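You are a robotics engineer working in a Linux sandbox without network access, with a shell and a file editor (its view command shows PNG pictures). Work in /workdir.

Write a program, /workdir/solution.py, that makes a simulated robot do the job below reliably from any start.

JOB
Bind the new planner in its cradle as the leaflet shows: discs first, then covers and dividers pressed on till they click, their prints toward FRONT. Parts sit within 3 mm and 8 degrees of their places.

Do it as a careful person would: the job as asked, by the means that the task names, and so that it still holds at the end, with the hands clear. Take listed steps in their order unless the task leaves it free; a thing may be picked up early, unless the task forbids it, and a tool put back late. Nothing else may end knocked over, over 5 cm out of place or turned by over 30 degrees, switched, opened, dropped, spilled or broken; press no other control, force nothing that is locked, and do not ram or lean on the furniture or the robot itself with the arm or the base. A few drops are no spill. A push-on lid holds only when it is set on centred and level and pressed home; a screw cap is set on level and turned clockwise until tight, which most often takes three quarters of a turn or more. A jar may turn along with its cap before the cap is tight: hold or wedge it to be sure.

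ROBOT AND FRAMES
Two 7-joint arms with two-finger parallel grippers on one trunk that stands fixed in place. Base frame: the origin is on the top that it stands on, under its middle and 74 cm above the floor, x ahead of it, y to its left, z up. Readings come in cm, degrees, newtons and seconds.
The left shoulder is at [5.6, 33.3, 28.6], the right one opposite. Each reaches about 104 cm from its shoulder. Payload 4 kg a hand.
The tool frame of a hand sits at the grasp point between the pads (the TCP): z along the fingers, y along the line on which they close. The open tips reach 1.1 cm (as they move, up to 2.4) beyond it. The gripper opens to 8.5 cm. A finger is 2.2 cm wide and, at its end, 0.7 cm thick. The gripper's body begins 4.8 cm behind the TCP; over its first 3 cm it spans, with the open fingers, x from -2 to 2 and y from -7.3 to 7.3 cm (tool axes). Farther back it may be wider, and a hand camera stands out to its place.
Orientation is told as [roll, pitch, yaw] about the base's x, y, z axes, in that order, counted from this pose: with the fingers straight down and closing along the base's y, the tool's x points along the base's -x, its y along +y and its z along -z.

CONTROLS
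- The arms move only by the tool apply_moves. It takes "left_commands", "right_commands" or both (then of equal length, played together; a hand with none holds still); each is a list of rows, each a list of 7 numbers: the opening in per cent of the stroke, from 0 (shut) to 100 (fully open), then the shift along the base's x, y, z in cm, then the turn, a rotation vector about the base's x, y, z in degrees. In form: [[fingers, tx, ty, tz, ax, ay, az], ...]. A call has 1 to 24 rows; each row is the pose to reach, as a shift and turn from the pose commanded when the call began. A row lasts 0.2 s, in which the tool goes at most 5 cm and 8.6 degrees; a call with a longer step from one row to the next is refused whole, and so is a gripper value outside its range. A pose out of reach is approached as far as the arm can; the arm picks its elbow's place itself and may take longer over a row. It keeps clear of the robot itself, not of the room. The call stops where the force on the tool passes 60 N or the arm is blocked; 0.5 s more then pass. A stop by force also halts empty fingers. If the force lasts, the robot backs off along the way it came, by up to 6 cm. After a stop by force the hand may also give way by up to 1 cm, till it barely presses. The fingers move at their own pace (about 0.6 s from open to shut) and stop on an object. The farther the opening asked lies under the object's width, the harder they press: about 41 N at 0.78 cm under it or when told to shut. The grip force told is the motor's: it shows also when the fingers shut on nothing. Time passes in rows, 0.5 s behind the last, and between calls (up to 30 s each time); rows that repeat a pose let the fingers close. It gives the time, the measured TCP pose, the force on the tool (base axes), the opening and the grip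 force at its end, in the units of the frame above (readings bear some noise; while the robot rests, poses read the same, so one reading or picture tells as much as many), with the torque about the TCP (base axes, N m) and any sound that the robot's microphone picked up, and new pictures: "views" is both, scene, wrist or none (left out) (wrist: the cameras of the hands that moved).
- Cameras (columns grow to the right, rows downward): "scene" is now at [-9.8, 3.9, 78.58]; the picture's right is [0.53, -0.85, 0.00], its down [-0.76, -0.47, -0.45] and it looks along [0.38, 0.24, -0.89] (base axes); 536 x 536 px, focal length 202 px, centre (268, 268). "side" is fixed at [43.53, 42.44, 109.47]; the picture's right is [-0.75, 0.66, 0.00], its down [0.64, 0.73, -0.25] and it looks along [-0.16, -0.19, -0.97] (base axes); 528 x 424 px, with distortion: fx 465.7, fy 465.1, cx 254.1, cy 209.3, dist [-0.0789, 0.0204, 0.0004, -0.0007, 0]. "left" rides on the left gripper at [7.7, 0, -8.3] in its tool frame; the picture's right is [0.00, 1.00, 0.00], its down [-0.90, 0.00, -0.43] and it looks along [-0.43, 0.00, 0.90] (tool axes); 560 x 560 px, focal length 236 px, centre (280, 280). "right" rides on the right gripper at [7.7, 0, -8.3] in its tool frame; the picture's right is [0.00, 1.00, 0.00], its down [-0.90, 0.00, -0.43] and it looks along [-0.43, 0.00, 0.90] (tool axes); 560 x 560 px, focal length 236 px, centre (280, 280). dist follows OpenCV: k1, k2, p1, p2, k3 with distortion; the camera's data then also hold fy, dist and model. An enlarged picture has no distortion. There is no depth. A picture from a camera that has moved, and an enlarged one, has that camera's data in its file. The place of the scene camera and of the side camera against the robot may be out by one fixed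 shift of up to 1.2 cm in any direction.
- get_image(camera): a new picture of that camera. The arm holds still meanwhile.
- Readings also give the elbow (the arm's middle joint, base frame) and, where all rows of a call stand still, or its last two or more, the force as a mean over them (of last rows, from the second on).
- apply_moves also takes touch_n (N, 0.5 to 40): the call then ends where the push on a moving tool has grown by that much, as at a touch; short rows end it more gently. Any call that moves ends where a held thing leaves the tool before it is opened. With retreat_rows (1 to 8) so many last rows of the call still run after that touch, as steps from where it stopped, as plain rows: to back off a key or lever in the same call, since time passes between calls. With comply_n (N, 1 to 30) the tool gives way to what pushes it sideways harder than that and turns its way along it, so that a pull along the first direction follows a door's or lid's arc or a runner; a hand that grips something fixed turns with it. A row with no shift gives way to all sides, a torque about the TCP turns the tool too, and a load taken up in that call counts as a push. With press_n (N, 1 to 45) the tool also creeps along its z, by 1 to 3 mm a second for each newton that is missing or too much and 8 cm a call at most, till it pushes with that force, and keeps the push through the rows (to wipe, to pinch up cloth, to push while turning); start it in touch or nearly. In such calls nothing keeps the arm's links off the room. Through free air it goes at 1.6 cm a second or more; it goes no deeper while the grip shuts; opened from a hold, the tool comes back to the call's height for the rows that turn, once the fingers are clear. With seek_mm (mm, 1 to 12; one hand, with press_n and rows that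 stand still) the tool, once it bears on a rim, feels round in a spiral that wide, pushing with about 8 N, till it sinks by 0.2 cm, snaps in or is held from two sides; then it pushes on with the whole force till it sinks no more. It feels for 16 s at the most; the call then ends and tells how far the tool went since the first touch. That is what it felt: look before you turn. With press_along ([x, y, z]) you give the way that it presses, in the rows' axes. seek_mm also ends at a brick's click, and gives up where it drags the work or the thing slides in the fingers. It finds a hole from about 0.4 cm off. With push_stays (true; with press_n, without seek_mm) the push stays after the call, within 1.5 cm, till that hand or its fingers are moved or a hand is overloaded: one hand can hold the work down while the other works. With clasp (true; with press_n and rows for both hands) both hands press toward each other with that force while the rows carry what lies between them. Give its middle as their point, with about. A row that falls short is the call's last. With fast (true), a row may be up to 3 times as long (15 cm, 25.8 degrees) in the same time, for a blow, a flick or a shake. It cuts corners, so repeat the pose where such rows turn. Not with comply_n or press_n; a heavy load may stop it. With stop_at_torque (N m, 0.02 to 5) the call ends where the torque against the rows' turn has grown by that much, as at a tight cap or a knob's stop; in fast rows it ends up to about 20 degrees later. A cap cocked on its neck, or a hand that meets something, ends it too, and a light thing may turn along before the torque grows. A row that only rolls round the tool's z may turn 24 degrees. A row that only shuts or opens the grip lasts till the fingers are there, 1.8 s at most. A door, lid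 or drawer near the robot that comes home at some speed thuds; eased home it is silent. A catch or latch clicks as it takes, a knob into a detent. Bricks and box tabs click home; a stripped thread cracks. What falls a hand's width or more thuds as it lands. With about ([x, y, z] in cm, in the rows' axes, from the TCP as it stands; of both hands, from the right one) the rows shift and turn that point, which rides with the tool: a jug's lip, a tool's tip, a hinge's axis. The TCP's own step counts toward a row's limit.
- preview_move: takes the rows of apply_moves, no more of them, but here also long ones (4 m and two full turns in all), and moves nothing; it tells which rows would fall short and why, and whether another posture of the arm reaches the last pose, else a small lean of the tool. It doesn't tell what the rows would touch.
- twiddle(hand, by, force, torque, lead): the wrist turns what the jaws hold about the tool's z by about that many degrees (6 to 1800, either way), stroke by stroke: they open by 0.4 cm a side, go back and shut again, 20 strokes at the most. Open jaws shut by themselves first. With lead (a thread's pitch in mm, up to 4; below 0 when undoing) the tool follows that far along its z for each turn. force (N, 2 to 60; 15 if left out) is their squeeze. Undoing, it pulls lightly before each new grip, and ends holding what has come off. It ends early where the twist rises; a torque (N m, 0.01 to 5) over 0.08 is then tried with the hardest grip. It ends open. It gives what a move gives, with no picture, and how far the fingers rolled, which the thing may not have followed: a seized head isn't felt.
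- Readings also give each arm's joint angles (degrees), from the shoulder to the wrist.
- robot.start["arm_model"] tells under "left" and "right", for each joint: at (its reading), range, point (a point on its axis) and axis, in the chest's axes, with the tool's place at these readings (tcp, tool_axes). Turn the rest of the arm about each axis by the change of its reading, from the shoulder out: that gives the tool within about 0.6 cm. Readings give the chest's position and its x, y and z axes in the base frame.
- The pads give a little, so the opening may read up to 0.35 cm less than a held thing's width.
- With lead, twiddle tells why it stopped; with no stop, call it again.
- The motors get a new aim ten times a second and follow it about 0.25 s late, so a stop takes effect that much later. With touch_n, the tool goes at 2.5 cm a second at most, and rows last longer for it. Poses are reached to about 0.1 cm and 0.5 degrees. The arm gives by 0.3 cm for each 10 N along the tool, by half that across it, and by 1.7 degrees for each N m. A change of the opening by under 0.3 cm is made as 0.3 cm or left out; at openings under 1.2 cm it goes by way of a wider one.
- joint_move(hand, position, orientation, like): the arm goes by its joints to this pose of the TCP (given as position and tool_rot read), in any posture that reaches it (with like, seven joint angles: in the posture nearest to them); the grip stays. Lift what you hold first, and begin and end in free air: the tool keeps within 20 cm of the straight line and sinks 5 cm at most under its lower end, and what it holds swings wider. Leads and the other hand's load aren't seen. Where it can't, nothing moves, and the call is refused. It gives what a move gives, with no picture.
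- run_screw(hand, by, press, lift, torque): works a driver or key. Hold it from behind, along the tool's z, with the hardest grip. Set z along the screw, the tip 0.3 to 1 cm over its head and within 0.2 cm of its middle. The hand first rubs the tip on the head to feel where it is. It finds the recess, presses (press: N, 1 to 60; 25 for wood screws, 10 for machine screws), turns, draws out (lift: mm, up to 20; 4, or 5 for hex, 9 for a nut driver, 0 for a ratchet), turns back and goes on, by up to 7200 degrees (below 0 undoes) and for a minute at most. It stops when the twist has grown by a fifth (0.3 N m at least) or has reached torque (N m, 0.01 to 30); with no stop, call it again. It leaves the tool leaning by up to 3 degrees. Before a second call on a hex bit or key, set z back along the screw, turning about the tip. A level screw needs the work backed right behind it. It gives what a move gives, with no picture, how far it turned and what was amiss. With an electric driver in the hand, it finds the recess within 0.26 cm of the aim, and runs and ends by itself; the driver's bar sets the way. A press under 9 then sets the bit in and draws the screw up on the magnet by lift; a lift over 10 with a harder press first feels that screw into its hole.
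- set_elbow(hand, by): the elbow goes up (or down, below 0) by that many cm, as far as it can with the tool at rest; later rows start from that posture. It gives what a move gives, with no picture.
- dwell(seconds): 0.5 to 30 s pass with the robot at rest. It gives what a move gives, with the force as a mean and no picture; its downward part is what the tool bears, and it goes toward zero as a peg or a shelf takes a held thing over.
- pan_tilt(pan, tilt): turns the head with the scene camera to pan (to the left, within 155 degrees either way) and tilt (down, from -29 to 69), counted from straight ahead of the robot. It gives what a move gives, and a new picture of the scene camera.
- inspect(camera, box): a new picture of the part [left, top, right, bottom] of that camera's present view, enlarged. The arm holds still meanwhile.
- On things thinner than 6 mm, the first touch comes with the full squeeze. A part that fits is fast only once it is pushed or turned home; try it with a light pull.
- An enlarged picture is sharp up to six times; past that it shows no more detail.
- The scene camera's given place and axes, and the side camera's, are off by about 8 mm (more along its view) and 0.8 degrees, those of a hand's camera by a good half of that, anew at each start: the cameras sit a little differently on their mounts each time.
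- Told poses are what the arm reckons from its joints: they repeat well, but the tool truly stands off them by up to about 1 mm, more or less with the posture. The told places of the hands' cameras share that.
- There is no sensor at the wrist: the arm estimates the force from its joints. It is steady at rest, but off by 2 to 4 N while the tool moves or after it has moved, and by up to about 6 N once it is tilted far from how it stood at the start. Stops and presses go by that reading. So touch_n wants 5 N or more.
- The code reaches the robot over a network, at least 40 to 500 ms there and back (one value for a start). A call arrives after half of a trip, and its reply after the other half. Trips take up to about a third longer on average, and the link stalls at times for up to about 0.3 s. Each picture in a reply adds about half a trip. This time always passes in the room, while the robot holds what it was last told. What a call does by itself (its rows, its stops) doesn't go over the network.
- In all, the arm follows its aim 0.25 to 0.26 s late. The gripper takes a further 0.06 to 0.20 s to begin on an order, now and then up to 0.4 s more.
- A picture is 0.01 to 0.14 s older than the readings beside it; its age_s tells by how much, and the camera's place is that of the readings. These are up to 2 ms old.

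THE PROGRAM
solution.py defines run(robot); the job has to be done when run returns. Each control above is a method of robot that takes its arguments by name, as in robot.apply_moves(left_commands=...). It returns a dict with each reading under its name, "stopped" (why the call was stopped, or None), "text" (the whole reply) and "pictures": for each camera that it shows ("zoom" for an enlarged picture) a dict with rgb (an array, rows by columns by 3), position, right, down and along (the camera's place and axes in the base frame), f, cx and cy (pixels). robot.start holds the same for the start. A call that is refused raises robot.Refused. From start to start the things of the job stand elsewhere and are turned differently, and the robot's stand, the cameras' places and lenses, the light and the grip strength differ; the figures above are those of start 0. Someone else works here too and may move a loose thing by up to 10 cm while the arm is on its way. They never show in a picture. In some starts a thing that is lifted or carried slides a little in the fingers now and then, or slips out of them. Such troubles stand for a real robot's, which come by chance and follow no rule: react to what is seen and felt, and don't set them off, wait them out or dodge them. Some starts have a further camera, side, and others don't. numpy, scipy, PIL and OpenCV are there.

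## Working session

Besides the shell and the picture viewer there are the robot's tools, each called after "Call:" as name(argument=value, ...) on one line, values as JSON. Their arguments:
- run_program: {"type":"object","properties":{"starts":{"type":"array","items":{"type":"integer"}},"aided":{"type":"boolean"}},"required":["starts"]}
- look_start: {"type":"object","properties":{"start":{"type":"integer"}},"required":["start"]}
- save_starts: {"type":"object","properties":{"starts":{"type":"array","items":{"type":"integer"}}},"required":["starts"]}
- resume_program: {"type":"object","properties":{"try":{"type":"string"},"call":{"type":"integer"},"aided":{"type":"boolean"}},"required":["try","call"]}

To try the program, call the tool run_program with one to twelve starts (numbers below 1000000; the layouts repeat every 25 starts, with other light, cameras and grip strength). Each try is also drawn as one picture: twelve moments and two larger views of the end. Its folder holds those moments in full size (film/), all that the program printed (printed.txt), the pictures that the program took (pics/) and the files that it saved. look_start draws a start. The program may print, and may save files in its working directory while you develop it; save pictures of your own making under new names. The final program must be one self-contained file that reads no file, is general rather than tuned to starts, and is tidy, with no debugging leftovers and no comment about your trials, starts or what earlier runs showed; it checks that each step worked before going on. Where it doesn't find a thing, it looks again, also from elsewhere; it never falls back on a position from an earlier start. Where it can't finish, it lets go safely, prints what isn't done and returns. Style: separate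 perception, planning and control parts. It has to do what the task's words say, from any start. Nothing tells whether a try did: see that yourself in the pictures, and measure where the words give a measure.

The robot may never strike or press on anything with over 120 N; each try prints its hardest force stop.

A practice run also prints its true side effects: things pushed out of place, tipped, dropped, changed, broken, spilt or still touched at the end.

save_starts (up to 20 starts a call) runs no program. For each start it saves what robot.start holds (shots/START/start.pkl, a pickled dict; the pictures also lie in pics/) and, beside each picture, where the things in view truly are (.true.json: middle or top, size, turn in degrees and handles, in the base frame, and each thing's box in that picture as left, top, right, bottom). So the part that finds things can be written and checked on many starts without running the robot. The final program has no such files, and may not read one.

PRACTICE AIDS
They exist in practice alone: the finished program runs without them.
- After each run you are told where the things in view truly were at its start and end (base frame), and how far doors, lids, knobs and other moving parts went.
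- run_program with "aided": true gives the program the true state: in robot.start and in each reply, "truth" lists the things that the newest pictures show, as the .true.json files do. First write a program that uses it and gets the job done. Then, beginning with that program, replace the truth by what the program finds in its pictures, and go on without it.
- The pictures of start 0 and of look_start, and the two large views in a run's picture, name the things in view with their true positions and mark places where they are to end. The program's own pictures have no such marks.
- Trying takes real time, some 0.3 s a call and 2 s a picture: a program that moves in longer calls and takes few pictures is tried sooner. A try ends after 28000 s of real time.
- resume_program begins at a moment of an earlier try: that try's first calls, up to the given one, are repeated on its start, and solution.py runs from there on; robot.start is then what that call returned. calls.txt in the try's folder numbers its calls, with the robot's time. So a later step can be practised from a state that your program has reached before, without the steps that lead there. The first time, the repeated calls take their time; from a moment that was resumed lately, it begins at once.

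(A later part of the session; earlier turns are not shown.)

```bash
cd /workdir && cat src/f_job.py
```

```text
# ======================================================================================
# The job
# ======================================================================================

class Job:
    def __init__(self, robot):
        self.link = Link(robot)
        self.hand, self.watcher = Arm(self.link, "left"), Arm(self.link, "right")
        self.places = {}
        self.berths = {}
        self.way_back = []
        self.in_slots, self.on_board = [None] * len(SLOTS), [None] * len(HOLDERS)
        self.bound = []

    @property
    def cradle(self):
        return self.places[CRADLE.name]

    def do(self):
        self.get_ready()
        self.set_discs()
        self.bind_sheets()

    def undone(self):
        discs = [f"{colour} disc {slot + 1}" for slot, colour in enumerate(DISC_COLOURS)
                 if self.in_slots[slot] != colour]
        return discs + [sheet.name for sheet in SHEETS if sheet not in self.bound]

    # ---- Finding things

    def get_ready(self):
        """Overlooks the table with both hands, and gives the work to the arm nearest to the cradle."""
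        arms = [self.hand, self.watcher]
        for lookouts in zip(*(survey_poses(arm.shoulder) for arm in arms)):
            for arm, lookout in zip(arms, lookouts):
                arm.swing(lookout)
            cradle = spot([arm.look() for arm in arms], EMPTY_CRADLE)
            if cradle:
                self.hand, self.watcher = sorted(arms, key=lambda arm: length(arm.shoulder - cradle.p))
                self.watcher.park()
                if self.calibrate_on(cradle):
                    return
        raise Trouble("the cradle wasn't found")

    def calibrate_on(self, cradle):
        """Measures the cradle from all round, which also tells how the camera sits. Returns whether that worked."""
        hand, views = self.hand, []
        for pose in CALIBRATION_POSES:
            hand.swing(cradle @ pose)
            views.append(hand.look(cradle(CRADLE.corners)))
        fingers = hand.look(hand.pose(lattice((-1.5, 1.5), (-5.2, 5.2), (-2, 1.5))))
        result = all(register(view, EMPTY_CRADLE, cradle) for view in views) and calibrate(views, cradle, fingers)
        if result:
            hand.white = measure_white(views[-1], cradle)
            self.places[CRADLE.name], hand.mount = result
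        return bool(result)

    def guesses(self, fixture):
        """Rough poses of a fixture: where it was last seen, and then where it is spotted from above."""
        if fixture.name in self.places:
            yield self.places[fixture.name]
        for lookout in survey_poses(self.hand.shoulder):
            self.hand.rise(CLEAR_HEIGHT)
            self.hand.swing(lookout)
            self.hand.fingers(100)
            view = self.hand.look()
            taken = [pose.p for name, pose in self.places.items() if name != fixture.name]
            for _ in range(2):
                pose = spot([view], fixture, taken)
                if pose:
                    yield pose
                    taken.append(pose.p)

    def measure(self, fixture):
        """Goes to look at a fixture, wherever it is now. Returns its pose and the view."""
        for guess in self.guesses(fixture):
            self.hand.go(guess @ LOOKOUTS[fixture.name])
            view = self.hand.look(guess(fixture.corners))
            pose = fit_fixture(view, fixture, guess)
            if pose:
                self.places[fixture.name] = pose
                return pose, view
        raise Trouble(f"the {fixture.name} wasn't found")

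    def check(self, fixture):
        """Takes a last look at a fixture from where the hand is. Returns its pose."""
        pose = self.places[fixture.name]
        pose = refit(self.hand.look(pose(fixture.corners)), fixture, pose)
        if not pose:
            raise Mishap(f"the {fixture.name} isn't where it was")
        self.places[fixture.name] = pose
        return pose

    # ---- Taking and letting go

    def take(self, pick, lift, thickness):
        """Goes gently to the pose and grips; the lift is what will bring the thing clear of its neighbours."""
        hand, self.way_back = self.hand, []
        if hand.move(pick, step=0.5, touch=10) and not hand.pose.is_near(pick, 0.3, 3):
            raise Blocked("something is in the fingers' way")
        hand.fingers(0)
        hand.check_hold(thickness, Blocked)
        self.way_back = [pick + lift * Z, pick]

    def let_go(self):
        """Puts what the fingers hold back where it came from, and lifts the hand clear."""
        hand = self.hand
        if self.way_back and hand.holds:
            above, pick = self.way_back
            with suppress(Mishap):
                hand.go(above + 2 * Z)
                hand.move(pick, step=0.5, touch=8)
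        hand.release()
        hand.rise(CLEAR_HEIGHT)

    def finish(self):
        for step in (self.let_go, self.watcher.park, self.hand.park):
            with suppress(Trouble, Mishap, self.link.robot.Refused):
                step()

    # ---- The discs

    def set_discs(self):
        blocked = set()
        for _ in range(5 * len(SLOTS)):
            cradle, view = self.measure(CRADLE)
            self.in_slots = read_discs(view, cradle, SLOTS)
            if tuple(self.in_slots) == DISC_COLOURS:
                return
            board, view = self.measure(BOARD)
            self.on_board = read_discs(view, board, HOLDERS)
            choice = next_disc(self.in_slots, self.on_board, cradle, board, blocked)
            try:
                if choice:
                    self.set_disc(board, *choice)
                elif self.fetch_stray() or blocked:
                    blocked.clear()
                else:
                    raise Trouble("a disc is missing")
            except Mishap as mishap:
                if choice and isinstance(mishap, Blocked):
                    blocked.add(choice)
                self.let_go()
        raise Trouble("a disc couldn't be set")

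    def set_disc(self, board, holder, slot):
        hand = self.hand
        grasp, release = disc_plan(slot)
        hand.move(board @ Pose(HOLDERS[holder]) @ grasp + 4 * Z, opening=22)
        disc = self.check(BOARD) @ Pose(HOLDERS[holder])
        self.take(disc @ grasp, DISC_LIFT, DISC_THICKNESS)
        hand.move(*[pose @ grasp for pose in disc_route(disc, self.cradle, slot)])
        place = self.check(CRADLE) @ release @ grasp
        hand.move(place + 3 * Z)
        hand.check_hold(DISC_THICKNESS)
        if hand.move(place, step=0.5, touch=8) and hand.pose.p[2] > place.p[2] + 0.6:
            raise Blocked("something lies on the slot")
        hand.fingers(15)
        back = hand.pose @ Pose(-3 * Z)
        hand.move(back, back + 5 * Z, step=2.5)

    # ---- Discs that have slipped out of the fingers

    def placed_discs(self):
        """The boxes of the discs that stand where they should, with the pose of their fixture."""
        slots = [centre for centre, colour, wanted in zip(SLOTS, self.in_slots, DISC_COLOURS) if colour == wanted]
        holders = [centre for centre, colour in zip(HOLDERS, self.on_board) if colour]
        return [(self.cradle, list(map(disc_box, slots))), (self.places[BOARD.name], list(map(disc_box, holders)))]

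    def obstacles(self):
        bases = [Pose()] + [on_table(*arm.shoulder[:2], 0) for arm in (self.hand, self.watcher)]
        return (self.placed_discs() + [(base, ARM_BASE) for base in bases] + [(self.cradle, CRADLE_BODY)]
                + [(self.places[stand.name], stand.boxes) for stand in (BOARD, RACK)])

    def find_strays(self):
        """The poses of the discs that aren't where they should be, from each place that shows some."""
        hand = self.hand
        rack, _ = self.measure(RACK)
        known = [pose(lattice(*np.reshape(box, (3, 2)))) for pose, boxes in self.placed_discs() for box in boxes]
        known += [self.cradle(lattice((3, 4.5), (-3.3, 3.3), 1.26)), rack(RACK.corners)]
        for lookout in stray_lookouts(self.cradle, hand.shoulder):
            hand.go(lookout)
            hand.fingers(100)
            overview, strays = hand.look(), []
            for colour, pixel in spot_strays(overview, known)[:3]:
                points, views = [overview.point_at(pixel, height) for height in (0.3, 1.7, 3.2, 5)], []
                for y in (-5, 5):
                    hand.go(Pose(points[1] + (6, y, 17), leaning(20)))
                    views.append(hand.look(points[1] + lattice((-6, 6), (-6, 6), 0)))
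                pose = fit_stray(views, colour, points)
                if pose and not any(pose.is_near(other, 0.4, 181) for other in strays):
                    strays.append(pose)
                    known.append(pose(lattice((-2.6, 2.6), (-2.6, 2.6), (-0.6, 0.6))))
            yield sorted(strays, key=lambda stray: -stray.p[2])

    def fetch_stray(self):
        """Stands a stray disc in a free holder. Returns whether there was one that could be gripped."""
        free = [holder for holder in STRAY_HOLDERS if not self.on_board[holder]]
        for strays in self.find_strays() if free else ():
            for disc in strays:
                obstacles = self.obstacles() + [(other, DISC_BODY) for other in strays if other is not disc]
                plan = stray_plan(disc, free, self.places[BOARD.name], obstacles, self.hand.shoulder)
                if plan:
                    self.stand_disc(*plan)
                    return True
        return False

    def stand_disc(self, disc, grasp, holder):
        """Takes a disc across its diameter and stands it in the holder."""
        hand = self.hand
        hand.fingers(64)
        hand.go(disc @ grasp @ Pose(-STRAY_APPROACH * Z))
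        self.take(disc @ grasp, DISC_LIFT, 2 * DISC_RADIUS)
        place = in_holder(self.places[BOARD.name], holder) @ grasp
        hand.move(*stray_route(hand.pose, place + 3 * Z, self.obstacles()), step=3)
        for offset in (0, 0.12, -0.12, 0.24, -0.24):
            hand.check_hold(2 * DISC_RADIUS)
            seat = in_holder(self.check(BOARD), holder) @ Pose(offset * Z)
            expected = hand.pose @ grasp.inverse
            grasp = fit_held_disc(hand.look(expected(lattice((-4, 4), (-4, 4), 0))), expected).inverse @ hand.pose
            hand.move(seat @ grasp + 1.8 * Z, seat @ grasp + 0.3 * Z, step=0.3, touch=6)
            if (hand.pose @ grasp.inverse).p[2] < seat.p[2] + 0.6:
                hand.release()
                hand.move(hand.pose + 5 * Z, step=1.5)
                return
            hand.move(seat @ grasp + 3 * Z, step=1.5)
        raise Mishap("the disc doesn't go into the holder")

    # ---- The covers and dividers

    def bind_sheets(self):
        self.hand.move(self.cradle @ Pose((8, 0, 34), DOWN))
        self.watcher.swing(waiting_pose(self.cradle, self.watcher.shoulder))
        for sheet in SHEETS:
            self.place_sheet(sheet)
            self.press_sheet(sheet)
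            self.bound.append(sheet)

    def place_sheet(self, sheet):
        """Stands a sheet in its grooves, on the discs."""
        for _ in range(5):
            try:
                self.insert_sheet(sheet, self.take_sheet(sheet))
            except Mishap:
                self.watcher.move(waiting_pose(self.cradle, self.watcher.shoulder))
                self.let_go()
                self.measure(CRADLE)
                self.hand.rise(CLEAR_HEIGHT)
            if self.stands_in_grooves(sheet):
                return
        raise Trouble(f"the {sheet.name} couldn't be brought into its grooves")

    def take_sheet(self, sheet):
        hand = self.hand
        self.watcher.move(waiting_pose(self.cradle, self.watcher.shoulder))
        rack, view = self.measure(RACK)
        self.berths = self.berths or read_berths(view, rack)
        berth = Pose((self.berths[sheet], 0, STAND_FLOOR))
        grasp = sheet_grasp(sheet, [rack @ berth, groove_pose(self.cradle, sheet, RELEASE_HEIGHT)], hand.shoulder)
        hand.move(rack @ berth @ grasp + 4 * Z, opening=40)
        pick = self.check(RACK) @ berth @ grasp
        self.take(pick, SHEET_LIFT, SHEET_THICKNESS)
        hand.move(*[pose @ grasp for pose in sheet_route(pick @ grasp.inverse, self.cradle)])
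        if hand.move(self.cradle @ Pose((5.5, 0, HOVER_HEIGHT)) @ grasp, step=0.5, touch=10):
            raise Blocked("something is under the sheet")
        hand.move(groove_pose(self.check(CRADLE), sheet, HOVER_HEIGHT) @ grasp, step=1.5)
        return grasp

    def watch_sheet(self, sheet, expected):
        """The pose of a sheet over the cradle, from each place where the free hand sees it and its print."""
        lookout = watching_pose(self.cradle, self.watcher.shoulder)
        for shift in ((0, 0, 0), (3, 0, 2), (0, 0, -3)):
            if not self.watcher.pose.is_near(lookout + shift, 0.5, 2):
                self.watcher.move(lookout + shift)
            view = self.watcher.look(np.vstack([self.cradle(CRADLE.corners), expected(sheet_outline(sheet))[:, 0]]))
            if register(view, CRADLE, self.cradle):
                view.rgb /= measure_white(view, self.cradle)
                pose = fit_sheet(view, sheet, expected, self.cradle)
                if pose and name_sheet(view, pose) is sheet:
                    yield pose

    def stands_in_grooves(self, sheet):
        seat = groove_pose(self.cradle, sheet, sheet.seat)
        return any(pose.is_near(seat, 0.7, 2.5) for pose in self.watch_sheet(sheet, seat))

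    def measure_grasp(self, sheet, grasp):
        self.hand.check_hold(SHEET_THICKNESS)
        for pose in self.watch_sheet(sheet, self.hand.pose @ grasp.inverse):
            return pose.inverse @ self.hand.pose
        raise Mishap(f"the {sheet.name} isn't seen in the fingers with its print toward FRONT")

    def insert_sheet(self, sheet, grasp):
        hand = self.hand
        corners = lattice(0, (-sheet.half_length, sheet.half_length), 0)
        self.link.sounds.clear()
        for offset in (0, 0.08, -0.08, 0, 0.16, -0.16):
            groove = groove_pose(self.check(CRADLE), sheet, 0) @ Pose(offset * X)
            grasp = self.measure_grasp(sheet, grasp)
            hand.move(*[groove @ grasp + height * Z for height in (POST_TOP + 0.8, RELEASE_HEIGHT)], step=0.35, touch=6)
            grasp = self.measure_grasp(sheet, grasp)
            heights = (hand.pose @ grasp.inverse)(corners)[:, 2]
            if heights.max() < POST_TOP - 0.6 and np.ptp(heights) < 0.5:
                hand.release()
                hand.move(hand.pose + 2 * Z, hand.pose + (2, 0, 2.5))
                return
            hand.move(hand.pose + (HOVER_HEIGHT - heights.min()) * Z, step=1.5)
        raise Mishap(f"the {sheet.name} doesn't go into its grooves")

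    def press_sheet(self, sheet):
        hand = self.hand
        seat = groove_pose(self.cradle, sheet, sheet.seat)
        for y, force in zip(press_spots(sheet), (20, 30, 40, 40, 40)):
            press = sheet_press(sheet, y, seat, hand.shoulder)
            hand.move(press + 1.5 * Z, opening=0)
            hand.move(press + (-0.5 - 0.05 * force) * Z, step=0.3, touch=force)
            hand.move(press + 1.5 * Z)
            if self.link.heard_click() and self.stands_in_grooves(sheet):
                hand.move(press + (4, 0, 8))
                return
        raise Trouble(f"the {sheet.name} didn't click home")


def run(robot):
    job = Job(robot)
    try:
        job.do()
    except (Trouble, Mishap, robot.Refused) as reason:
        print(f"Stopped, since {reason}. Not done: {', '.join(job.undone())}.")
    job.finish()
```

```bash
cd /workdir && cat dev/wrap.py dev/s.py dev/use.py dev/ed.py dev/x3.py dev/x4.py dev/res.py dev/x5.py dev/l.sh dev/tr.py; ls runs | tail -30; dev/build.sh
```

```text
# ---------------- dev logging ----------------
import time as _time, pickle as _pickle, traceback as _tb
np.set_printoptions(suppress=True,linewidth=200,precision=2)
_LOG=open('log.txt','w'); _SC={}; _ST={'n':0,'job':None}
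def _log(*a): print(*a,file=_LOG,flush=True)
def _fmt(r):
    if isinstance(r,Pose): return f'<{r.p} {turn_vector(r.R)}>'
    if isinstance(r,(Sheet,Fixture)): return r.name
    if isinstance(r,dict): return {_fmt(k):_fmt(v) for k,v in r.items()}
    if isinstance(r,(tuple,list)): return '('+' '.join(str(_fmt(x)) for x in r)+')'
    if isinstance(r,(float,np.floating)): return round(float(r),2)
    if isinstance(r,View): return 'view'
    return r
def _spy(name,score=None,extra=None):
    if name not in globals(): return
    f=globals()[name]
    def g(*a,**k):
        r=f(*a,**k); _SC[name]=r
        if score!='quiet': _log('  *',name,_fmt(r),_fmt(_SC[score][1]) if score in _SC else '',extra(r,*a) if extra else '')
        return r
    globals()[name]=g
for _n in('search_table','fit_edges','best_fit'): _spy(_n,'quiet')
for _n,_s in(('fit_fixture','best_fit'),('register','best_fit'),('calibrate','fit_edges'),('read_discs',None),('read_berths',None),('next_disc',None),('sheet_grasp',None),('spot_strays',None),('stray_grasp',None)): _spy(_n,_s)
_spy('refit','fit_edges',lambda r,v,f,p:(f.name,len(visible(v,f,p)),_SC['fit_edges'][0]))
_spy('fit_stray',None,lambda r,v,c,g:r and f'{c} n {r.R[:,2]} share {np.array([edge_share(x.rgb,disc_contour(x,r)) for x in v])}'); _spy('fit_held_disc','best_fit',lambda r,v,e:_fmt(e.inverse@r)); _spy('search_table'); _spy('name_sheet',None,lambda r,v,p:_fmt(face_look(v,p)))
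_spy('fit_sheet','fit_edges',lambda r,v,s,p,c:'' if r is None else f'REL {_fmt(c.inverse@r)} MOVED {_fmt(p.inverse@r)}')
class _R:
    def __init__(s,r): s.r=r; s.start=r.start; s.Refused=r.Refused
    def __getattr__(s,name):
        def f(**k):
            _ST['n']+=1
            try: r=getattr(s.r,name)(**k)
            except s.r.Refused as e: _log(_ST['n'],name,'REFUSED',e); raise
            h=k.get('hand') or k.get('camera') or ('left' if 'left_commands' in k else 'right')
            if name in('get_image','inspect'):
                j=_ST['job']; a=[x for x in(j.hand,j.watcher) if x.side==h][0] if j else None
                p=list(r['pictures'].values())[0]
                _pickle.dump(dict(pic=p,tool=(r.get(h+'_position'),r.get(h+'_tool_rot')),mount=(a.mount.p,a.mount.R) if a else None,white=a.white if a else 1,truth=r.get('truth'),cradle=(j.cradle.p,j.cradle.R) if j and j.places.get('cradle') else None,stands={n:(q.p,q.R) for n,q in j.places.items() if q} if j else None),open(f"v{_ST['n']:03d}.pkl",'wb'))
                _log(_ST['n'],name,h,_tb.extract_stack()[-4].name,r.get('heard') or '')
            elif name=='preview_move': _log(_ST['n'],name,r['text'][:300])
            else:
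                notes=[l for l in r['text'].split('\n') if l and not l.startswith(('left_','right_','time_s','chest','head','truth')) and 'allow a turn' not in l]
                who=[x.name for x in _tb.extract_stack()[:-2] if x.name not in('move','swing','fingers','drive','go','rise')][-1]
                _log(_ST['n'],who,'J' if name=='joint_move' else '',h[0],r['time_s'],r[h+'_position'],r[h+'_tool_rot'],'F',r[h+'_ft_force'],'gap',r[h+'_finger_gap'],'q',np.round(r[h+'_joint angles']).astype(int),*(['STOP',r['stopped'][11:60]] if r['stopped'] else []),*[x[:110] for x in notes if not x.startswith('stopped')])
            return r
        return f
for _E in (Trouble,Mishap):
    def _ei(s,*a): Exception.__init__(s,*a); _log('  !!',type(s).__name__,*a,[x.name for x in _tb.extract_stack()[-4:-1]])
    _E.__init__=_ei
_run=run; _init=Job.__init__
def _i(s,r): _init(s,r); _ST['job']=s
Job.__init__=_i
def run(robot):
    try: _run(_R(robot))
    except BaseException: _log(_tb.format_exc()); raise
    j=_ST['job']; _log('END',j.in_slots,[s.name for s in j.bound],j.link.readings['time_s'])
import sys,re,glob,pickle,numpy as np
for d in sorted(sum([glob.glob(f'/workdir/runs/{a}_*' if '_' not in a else f'/workdir/runs/{a}') for a in sys.argv[1:]],[]),key=lambda s:(s.split('/')[-1][:3],int(re.findall(r'start(\d+)',s)[0]))):
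    L=open(d+'/log.txt').read().split('\n'); n=0; ev=[]; sc={}; stops={}
    for l in L:
        m=re.match(r'(\d+) (\w+)',l)
        if m: n=int(m[1]); who=m[2]
        if '!!' in l: ev.append(f'{n}:'+l[5:].split('[')[0].strip()[:60]+'@'+l.split("'")[-4])
        if 'REFUSED' in l or 'Error' in l: ev.append(l[:90])
        if 'thud' in l: ev.append(f'{n}:thud')
        if 'STOP' in l: stops[who]=stops.get(who,0)+1
        m=re.match(r'  \* (search_table|fit_fixture|refit|register|calibrate|fit_sheet) (?:\(?<.*?>\)?|True) (\d\.\d+)',l)
        if m: sc.setdefault(m[1],[]).append(float(m[2]))
    print(d.split('/')[-1],n,'calls',L[-2].split()[-1],'s | stops',stops,'| min',' '.join(f'{k[:7]} {min(v)}' for k,v in sc.items()))
    for e in ev: print('     ',e)
import pickle, json, glob, sys, time, os
for _f in sorted(glob.glob('/workdir/src/*.py')): exec(compile(open(_f).read(),_f,'exec'))
sys.path.insert(0,'/workdir/dev')
from mont import montage
np.set_printoptions(suppress=True,linewidth=170,precision=2)
def load(f): return pickle.load(open(f,'rb'))
def show(p): return None if p is None else (p.p[:2].round(2).tolist(),round(float(p.heading),1))
def draw(view,ends,k=2,col=(0,200,0),im=None):
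    if im is None: im=cv2.resize(view.rgb[...,::-1].clip(0,255).astype(np.uint8),None,fx=k,fy=k,interpolation=cv2.INTER_CUBIC)
    for e in ends:
        if e.ndim==1: cv2.circle(im,tuple(np.round((e+.5)*k-.5).astype(int)),1,col,-1); continue
        m=e.mean(0); e=m+(e-m)*.6
        a,b=[tuple(np.round(((p+.5)*k-.5)*16).astype(int)) for p in e]
        cv2.line(im,a,b,col,1,cv2.LINE_AA,4)
    return im
SC=[]
def spy(name):
    f=globals()[name]
    def g(*a,**k):
        r=f(*a,**k); SC.append((name,r[1] if isinstance(r,tuple) else r)); return r
    globals()[name]=g
for _n in('search_table','fit_edges','best_fit','edge_share'): spy(_n)
def last(name,n=1): return np.round([v for k,v in SC if k==name][-n:],2)
import re
def rec(run,n,raw=False):
    d=load(f'runs/{run}/v{n:03d}.pkl'); v=View(d['pic']) if raw or not d['mount'] else View(d['pic'],Pose(*d['mount']),d['white'])
    v.cradle=Pose(*d['cradle']) if d['cradle'] else None; v.stands={k:Pose(*p) for k,p in d['stands'].items()}; v.truth=d['truth']; return v
def shots(run):
    tool={}; out=[]
    for l in open(f'runs/{run}/log.txt'):
        m=re.match(r'(\d+) \w+ J? ([lr]) [\d.]+ (\[.*?\]) (\[.*?\])',l)
        if m: tool[m[2]]=Pose(eval(m[3]),Rotation.from_euler('xyz',eval(m[4]),degrees=True).as_matrix()@ZERO_AXES)
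        m=re.match(r'(\d+) (inspect|get_image) (\w+) (\w+)',l)
        if m: out.append((int(m[1]),m[3][0],m[4],tool.get(m[3][0])))
    return out
def sub(f,a,b):
    s=open(f).read(); assert a in s,(f,a); open(f,'w').write(s.replace(a,b))
def between(f,a,b,new):
    s=open(f).read(); i=s.index(a); j=s.index(b,i) if b else len(s); open(f,'w').write(s[:i]+new+s[j:])
A,B,C,D,E,F=['/workdir/src/'+n+'.py' for n in('a_head','b_parts','c_percep','d_plan','e_control','f_job')]; W='/workdir/dev/wrap.py'
# practice only: lets discs go on their way, to make strays
import zlib
_sd=Job.set_disc; _DR={'n':0}
def _drop(s,board,holder,slot):
    _DR['n']+=1
    if _DR['n'] not in DROPS: return _sd(s,board,holder,slot)
    rng=np.random.default_rng(zlib.crc32(str(s.link.robot.start['left_position']+s.link.robot.start['right_position']).encode())+_DR['n']+SEED)
    hand=s.hand; grasp,release=disc_plan(slot)
    hand.move(board@Pose(HOLDERS[holder])@grasp+4*Z,opening=22)
    disc=s.check(BOARD)@Pose(HOLDERS[holder]); s.take(disc@grasp,DISC_LIFT,DISC_THICKNESS)
    goals=[p@grasp for p in disc_route(disc,s.cradle,slot)]+[s.cradle@release@grasp+3*Z]
    way=list(interpolate(hand.pose,goals,4.5)); k=int(rng.integers(2,len(way)-1)); st=hand.pose
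    rows=[[0 if i<k else 20,*(p.p-st.p).tolist(),*turn_vector(p.R@st.R.T).tolist()] for i,p in enumerate(way[:k+2])]
    hand.drive('apply_moves',**{hand.side+'_commands':rows}); hand.opening=20
    raise Mishap(f'TEST DROP at {way[k].p}')
Job.set_disc=_drop
Job.bind_sheets=lambda s:None
DROPS=(1,3,5,6); SEED=0
# practice only: lets a sheet go on its way, and photographs where it lands
import zlib
_rng=None
def _do(s):
    global _rng
    _rng=np.random.default_rng(zlib.crc32(str(s.link.robot.start['left_position']+s.link.robot.start['right_position']).encode())+SEED)
    s.get_ready(); s.hand.move(s.cradle @ Pose((8, 0, 34), DOWN))
    s.watcher.swing(waiting_pose(s.cradle, s.watcher.shoulder))
    k=int(_rng.integers(0,5))
    for sheet in SHEETS[:k]:
        g=s.take_sheet(sheet); gr=groove_pose(s.cradle,sheet,0)@g
        s.hand.move(gr+8*Z,gr+6.2*Z,step=.5,touch=8); s.hand.release(); s.hand.move(s.hand.pose+3*Z)
    drop(s,SHEETS[k],int(_rng.integers(5,11)))
    rack=s.places[RACK.name]; h=s.hand
    h.rise(30); h.fingers(100)
    for p in (rack@LOOKOUTS[RACK.name],Pose(rack.p+(10,-14,30),leaning(10)),Pose(rack.p+(22,-6,26),leaning(25))):
        h.go(p); h.look(); h.look(rack(lattice((-14,16),(-22,12),0)))
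def drop(s,sheet,k):
    hand=s.hand
    rack, view = s.measure(RACK); s.berths = s.berths or read_berths(view, rack)
    berth = Pose((s.berths[sheet], 0, STAND_FLOOR))
    grasp = sheet_grasp(sheet, [rack @ berth, groove_pose(s.cradle, sheet, RELEASE_HEIGHT)], hand.shoulder)
    hand.move(rack @ berth @ grasp + 4 * Z, opening=40); pick = s.check(RACK) @ berth @ grasp
    s.take(pick, SHEET_LIFT, SHEET_THICKNESS)
    way=list(interpolate(hand.pose,[p@grasp for p in sheet_route(pick @ grasp.inverse, s.cradle)],4.5)); st=hand.pose
    rows=[[0 if i<k-1 else 20,*(p.p-st.p).tolist(),*turn_vector(p.R@st.R.T).tolist()] for i,p in enumerate(way[:k+2])]
    hand.drive('apply_moves',**{hand.side+'_commands':rows}); hand.opening=20
    Mishap(f'TEST DROP {sheet.name} row {k} at {(way[k]@grasp.inverse).p}')
Job.do=_do; Job.finish=lambda s:None; SEED=0
# usage: python3 dev/res.py RUN_startN call exp.py  -> builds solution.py that resumes with the job's state
import sys,glob,pickle,subprocess,re
run,call,exp=sys.argv[1],int(sys.argv[2]),sys.argv[3]
fs=[f for f in sorted(glob.glob(f'/workdir/runs/{run}/v*.pkl')) if int(f[-7:-4])<=call]
for f in fs[::-1]:
    d=pickle.load(open(f,'rb'))
    if d['mount'] and abs(d['mount'][0]).max()>0: break
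side='left' if d['cradle'][0][1]>0 else 'right'
src=f'''
def _state(s):
    if s.hand.side!={side!r}: s.hand,s.watcher=s.watcher,s.hand
    s.hand.mount=Pose({d['mount'][0].tolist()},{d['mount'][1].tolist()}); s.hand.white=np.array({list(map(float,d['white']))})
    s.places={{k:Pose(*v) for k,v in { {k:(v[0].tolist(),v[1].tolist()) for k,v in d['stands'].items()} }.items()}}
    s.berths=dict(zip(SHEETS,BERTHS[[3,1,4,0,2]]))
def _truth(s,name):
    r=s.link.robot.r.get_image(camera='scene')
    _log('   TRUTH',[(t['centre'],t['yaw'],t['tilt']) for t in r.get('truth',[]) if name in t['name']])
'''+open(exp).read()+'''
Job.do=lambda s:(_state(s),_exp(s))
'''
open('/tmp/_x.py','w').write(src); subprocess.run(['/workdir/dev/build.sh','/tmp/_x.py'])
def _exp(s):
    h=s.hand; _truth(s,'october')
    c=np.array([29.3,-26.1,0.24]); 
    top=Pose(c+1.1*Z,DOWN)
    h.go(top+3*Z); h.fingers(100)
    h.move(top+-0.5*Z,step=.2,touch=6); _truth(s,'october')
    def slide(goal,n):
        st=h.pose; rows=[[100,*(p.p-st.p).tolist(),*turn_vector(p.R@st.R.T).tolist()] for p in interpolate(st,[goal],.5)]
        h.drive('apply_moves',right_commands=rows,press_n=n); _truth(s,'october')
    slide(h.pose+4*X,6)
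    slide(Pose(h.pose.p+X,turn(-30*Z)@h.pose.R),6)
    slide(Pose(h.pose.p+X,turn(-30*Z)@h.pose.R),3)
    slide(Pose(h.pose.p+X,turn(-30*Z)@h.pose.R),12)
    h.move(h.pose+12*Z); h.look()
Job.finish=lambda s:None
#!/bin/bash
awk -v a=$2 -v b=$3 '/^[0-9]+ /{n=$1} n>=a&&n<=b' /workdir/runs/$1/log.txt | sed -E 's/ +/ /g; s/\[ /[/g' | cut -c1-${4:-175}
import sys,glob,pickle
run,name=sys.argv[1:3]; prev=None
for f in sorted(glob.glob(f'/workdir/runs/{run}/v*.pkl')):
    T=pickle.load(open(f,'rb'))['truth'] or []
    cur=[(t['centre'],t['yaw']) for t in T if name in t['name']]
    if cur and cur!=prev: print(f[-7:-4],cur); prev=cur
018_start7
018_start8
019_start3
020_start0
020_start13
020_start16
020_start9
021_start0
021_start13
021_start16
021_start9
022_start100
022_start103
022_start104
022_start107
022_start109
022_start111
022_start112
022_start113
022_start114
022_start115
023_start1
023_start115
023_start13
023_start16
023_start2
023_start3
023_start5
023_start9
024_start115
1305 solution.py
```

```bash
cd /workdir; df -h . | tail -1
```

```text
/dev/vda        252G  6.0G   76G   8% /
```

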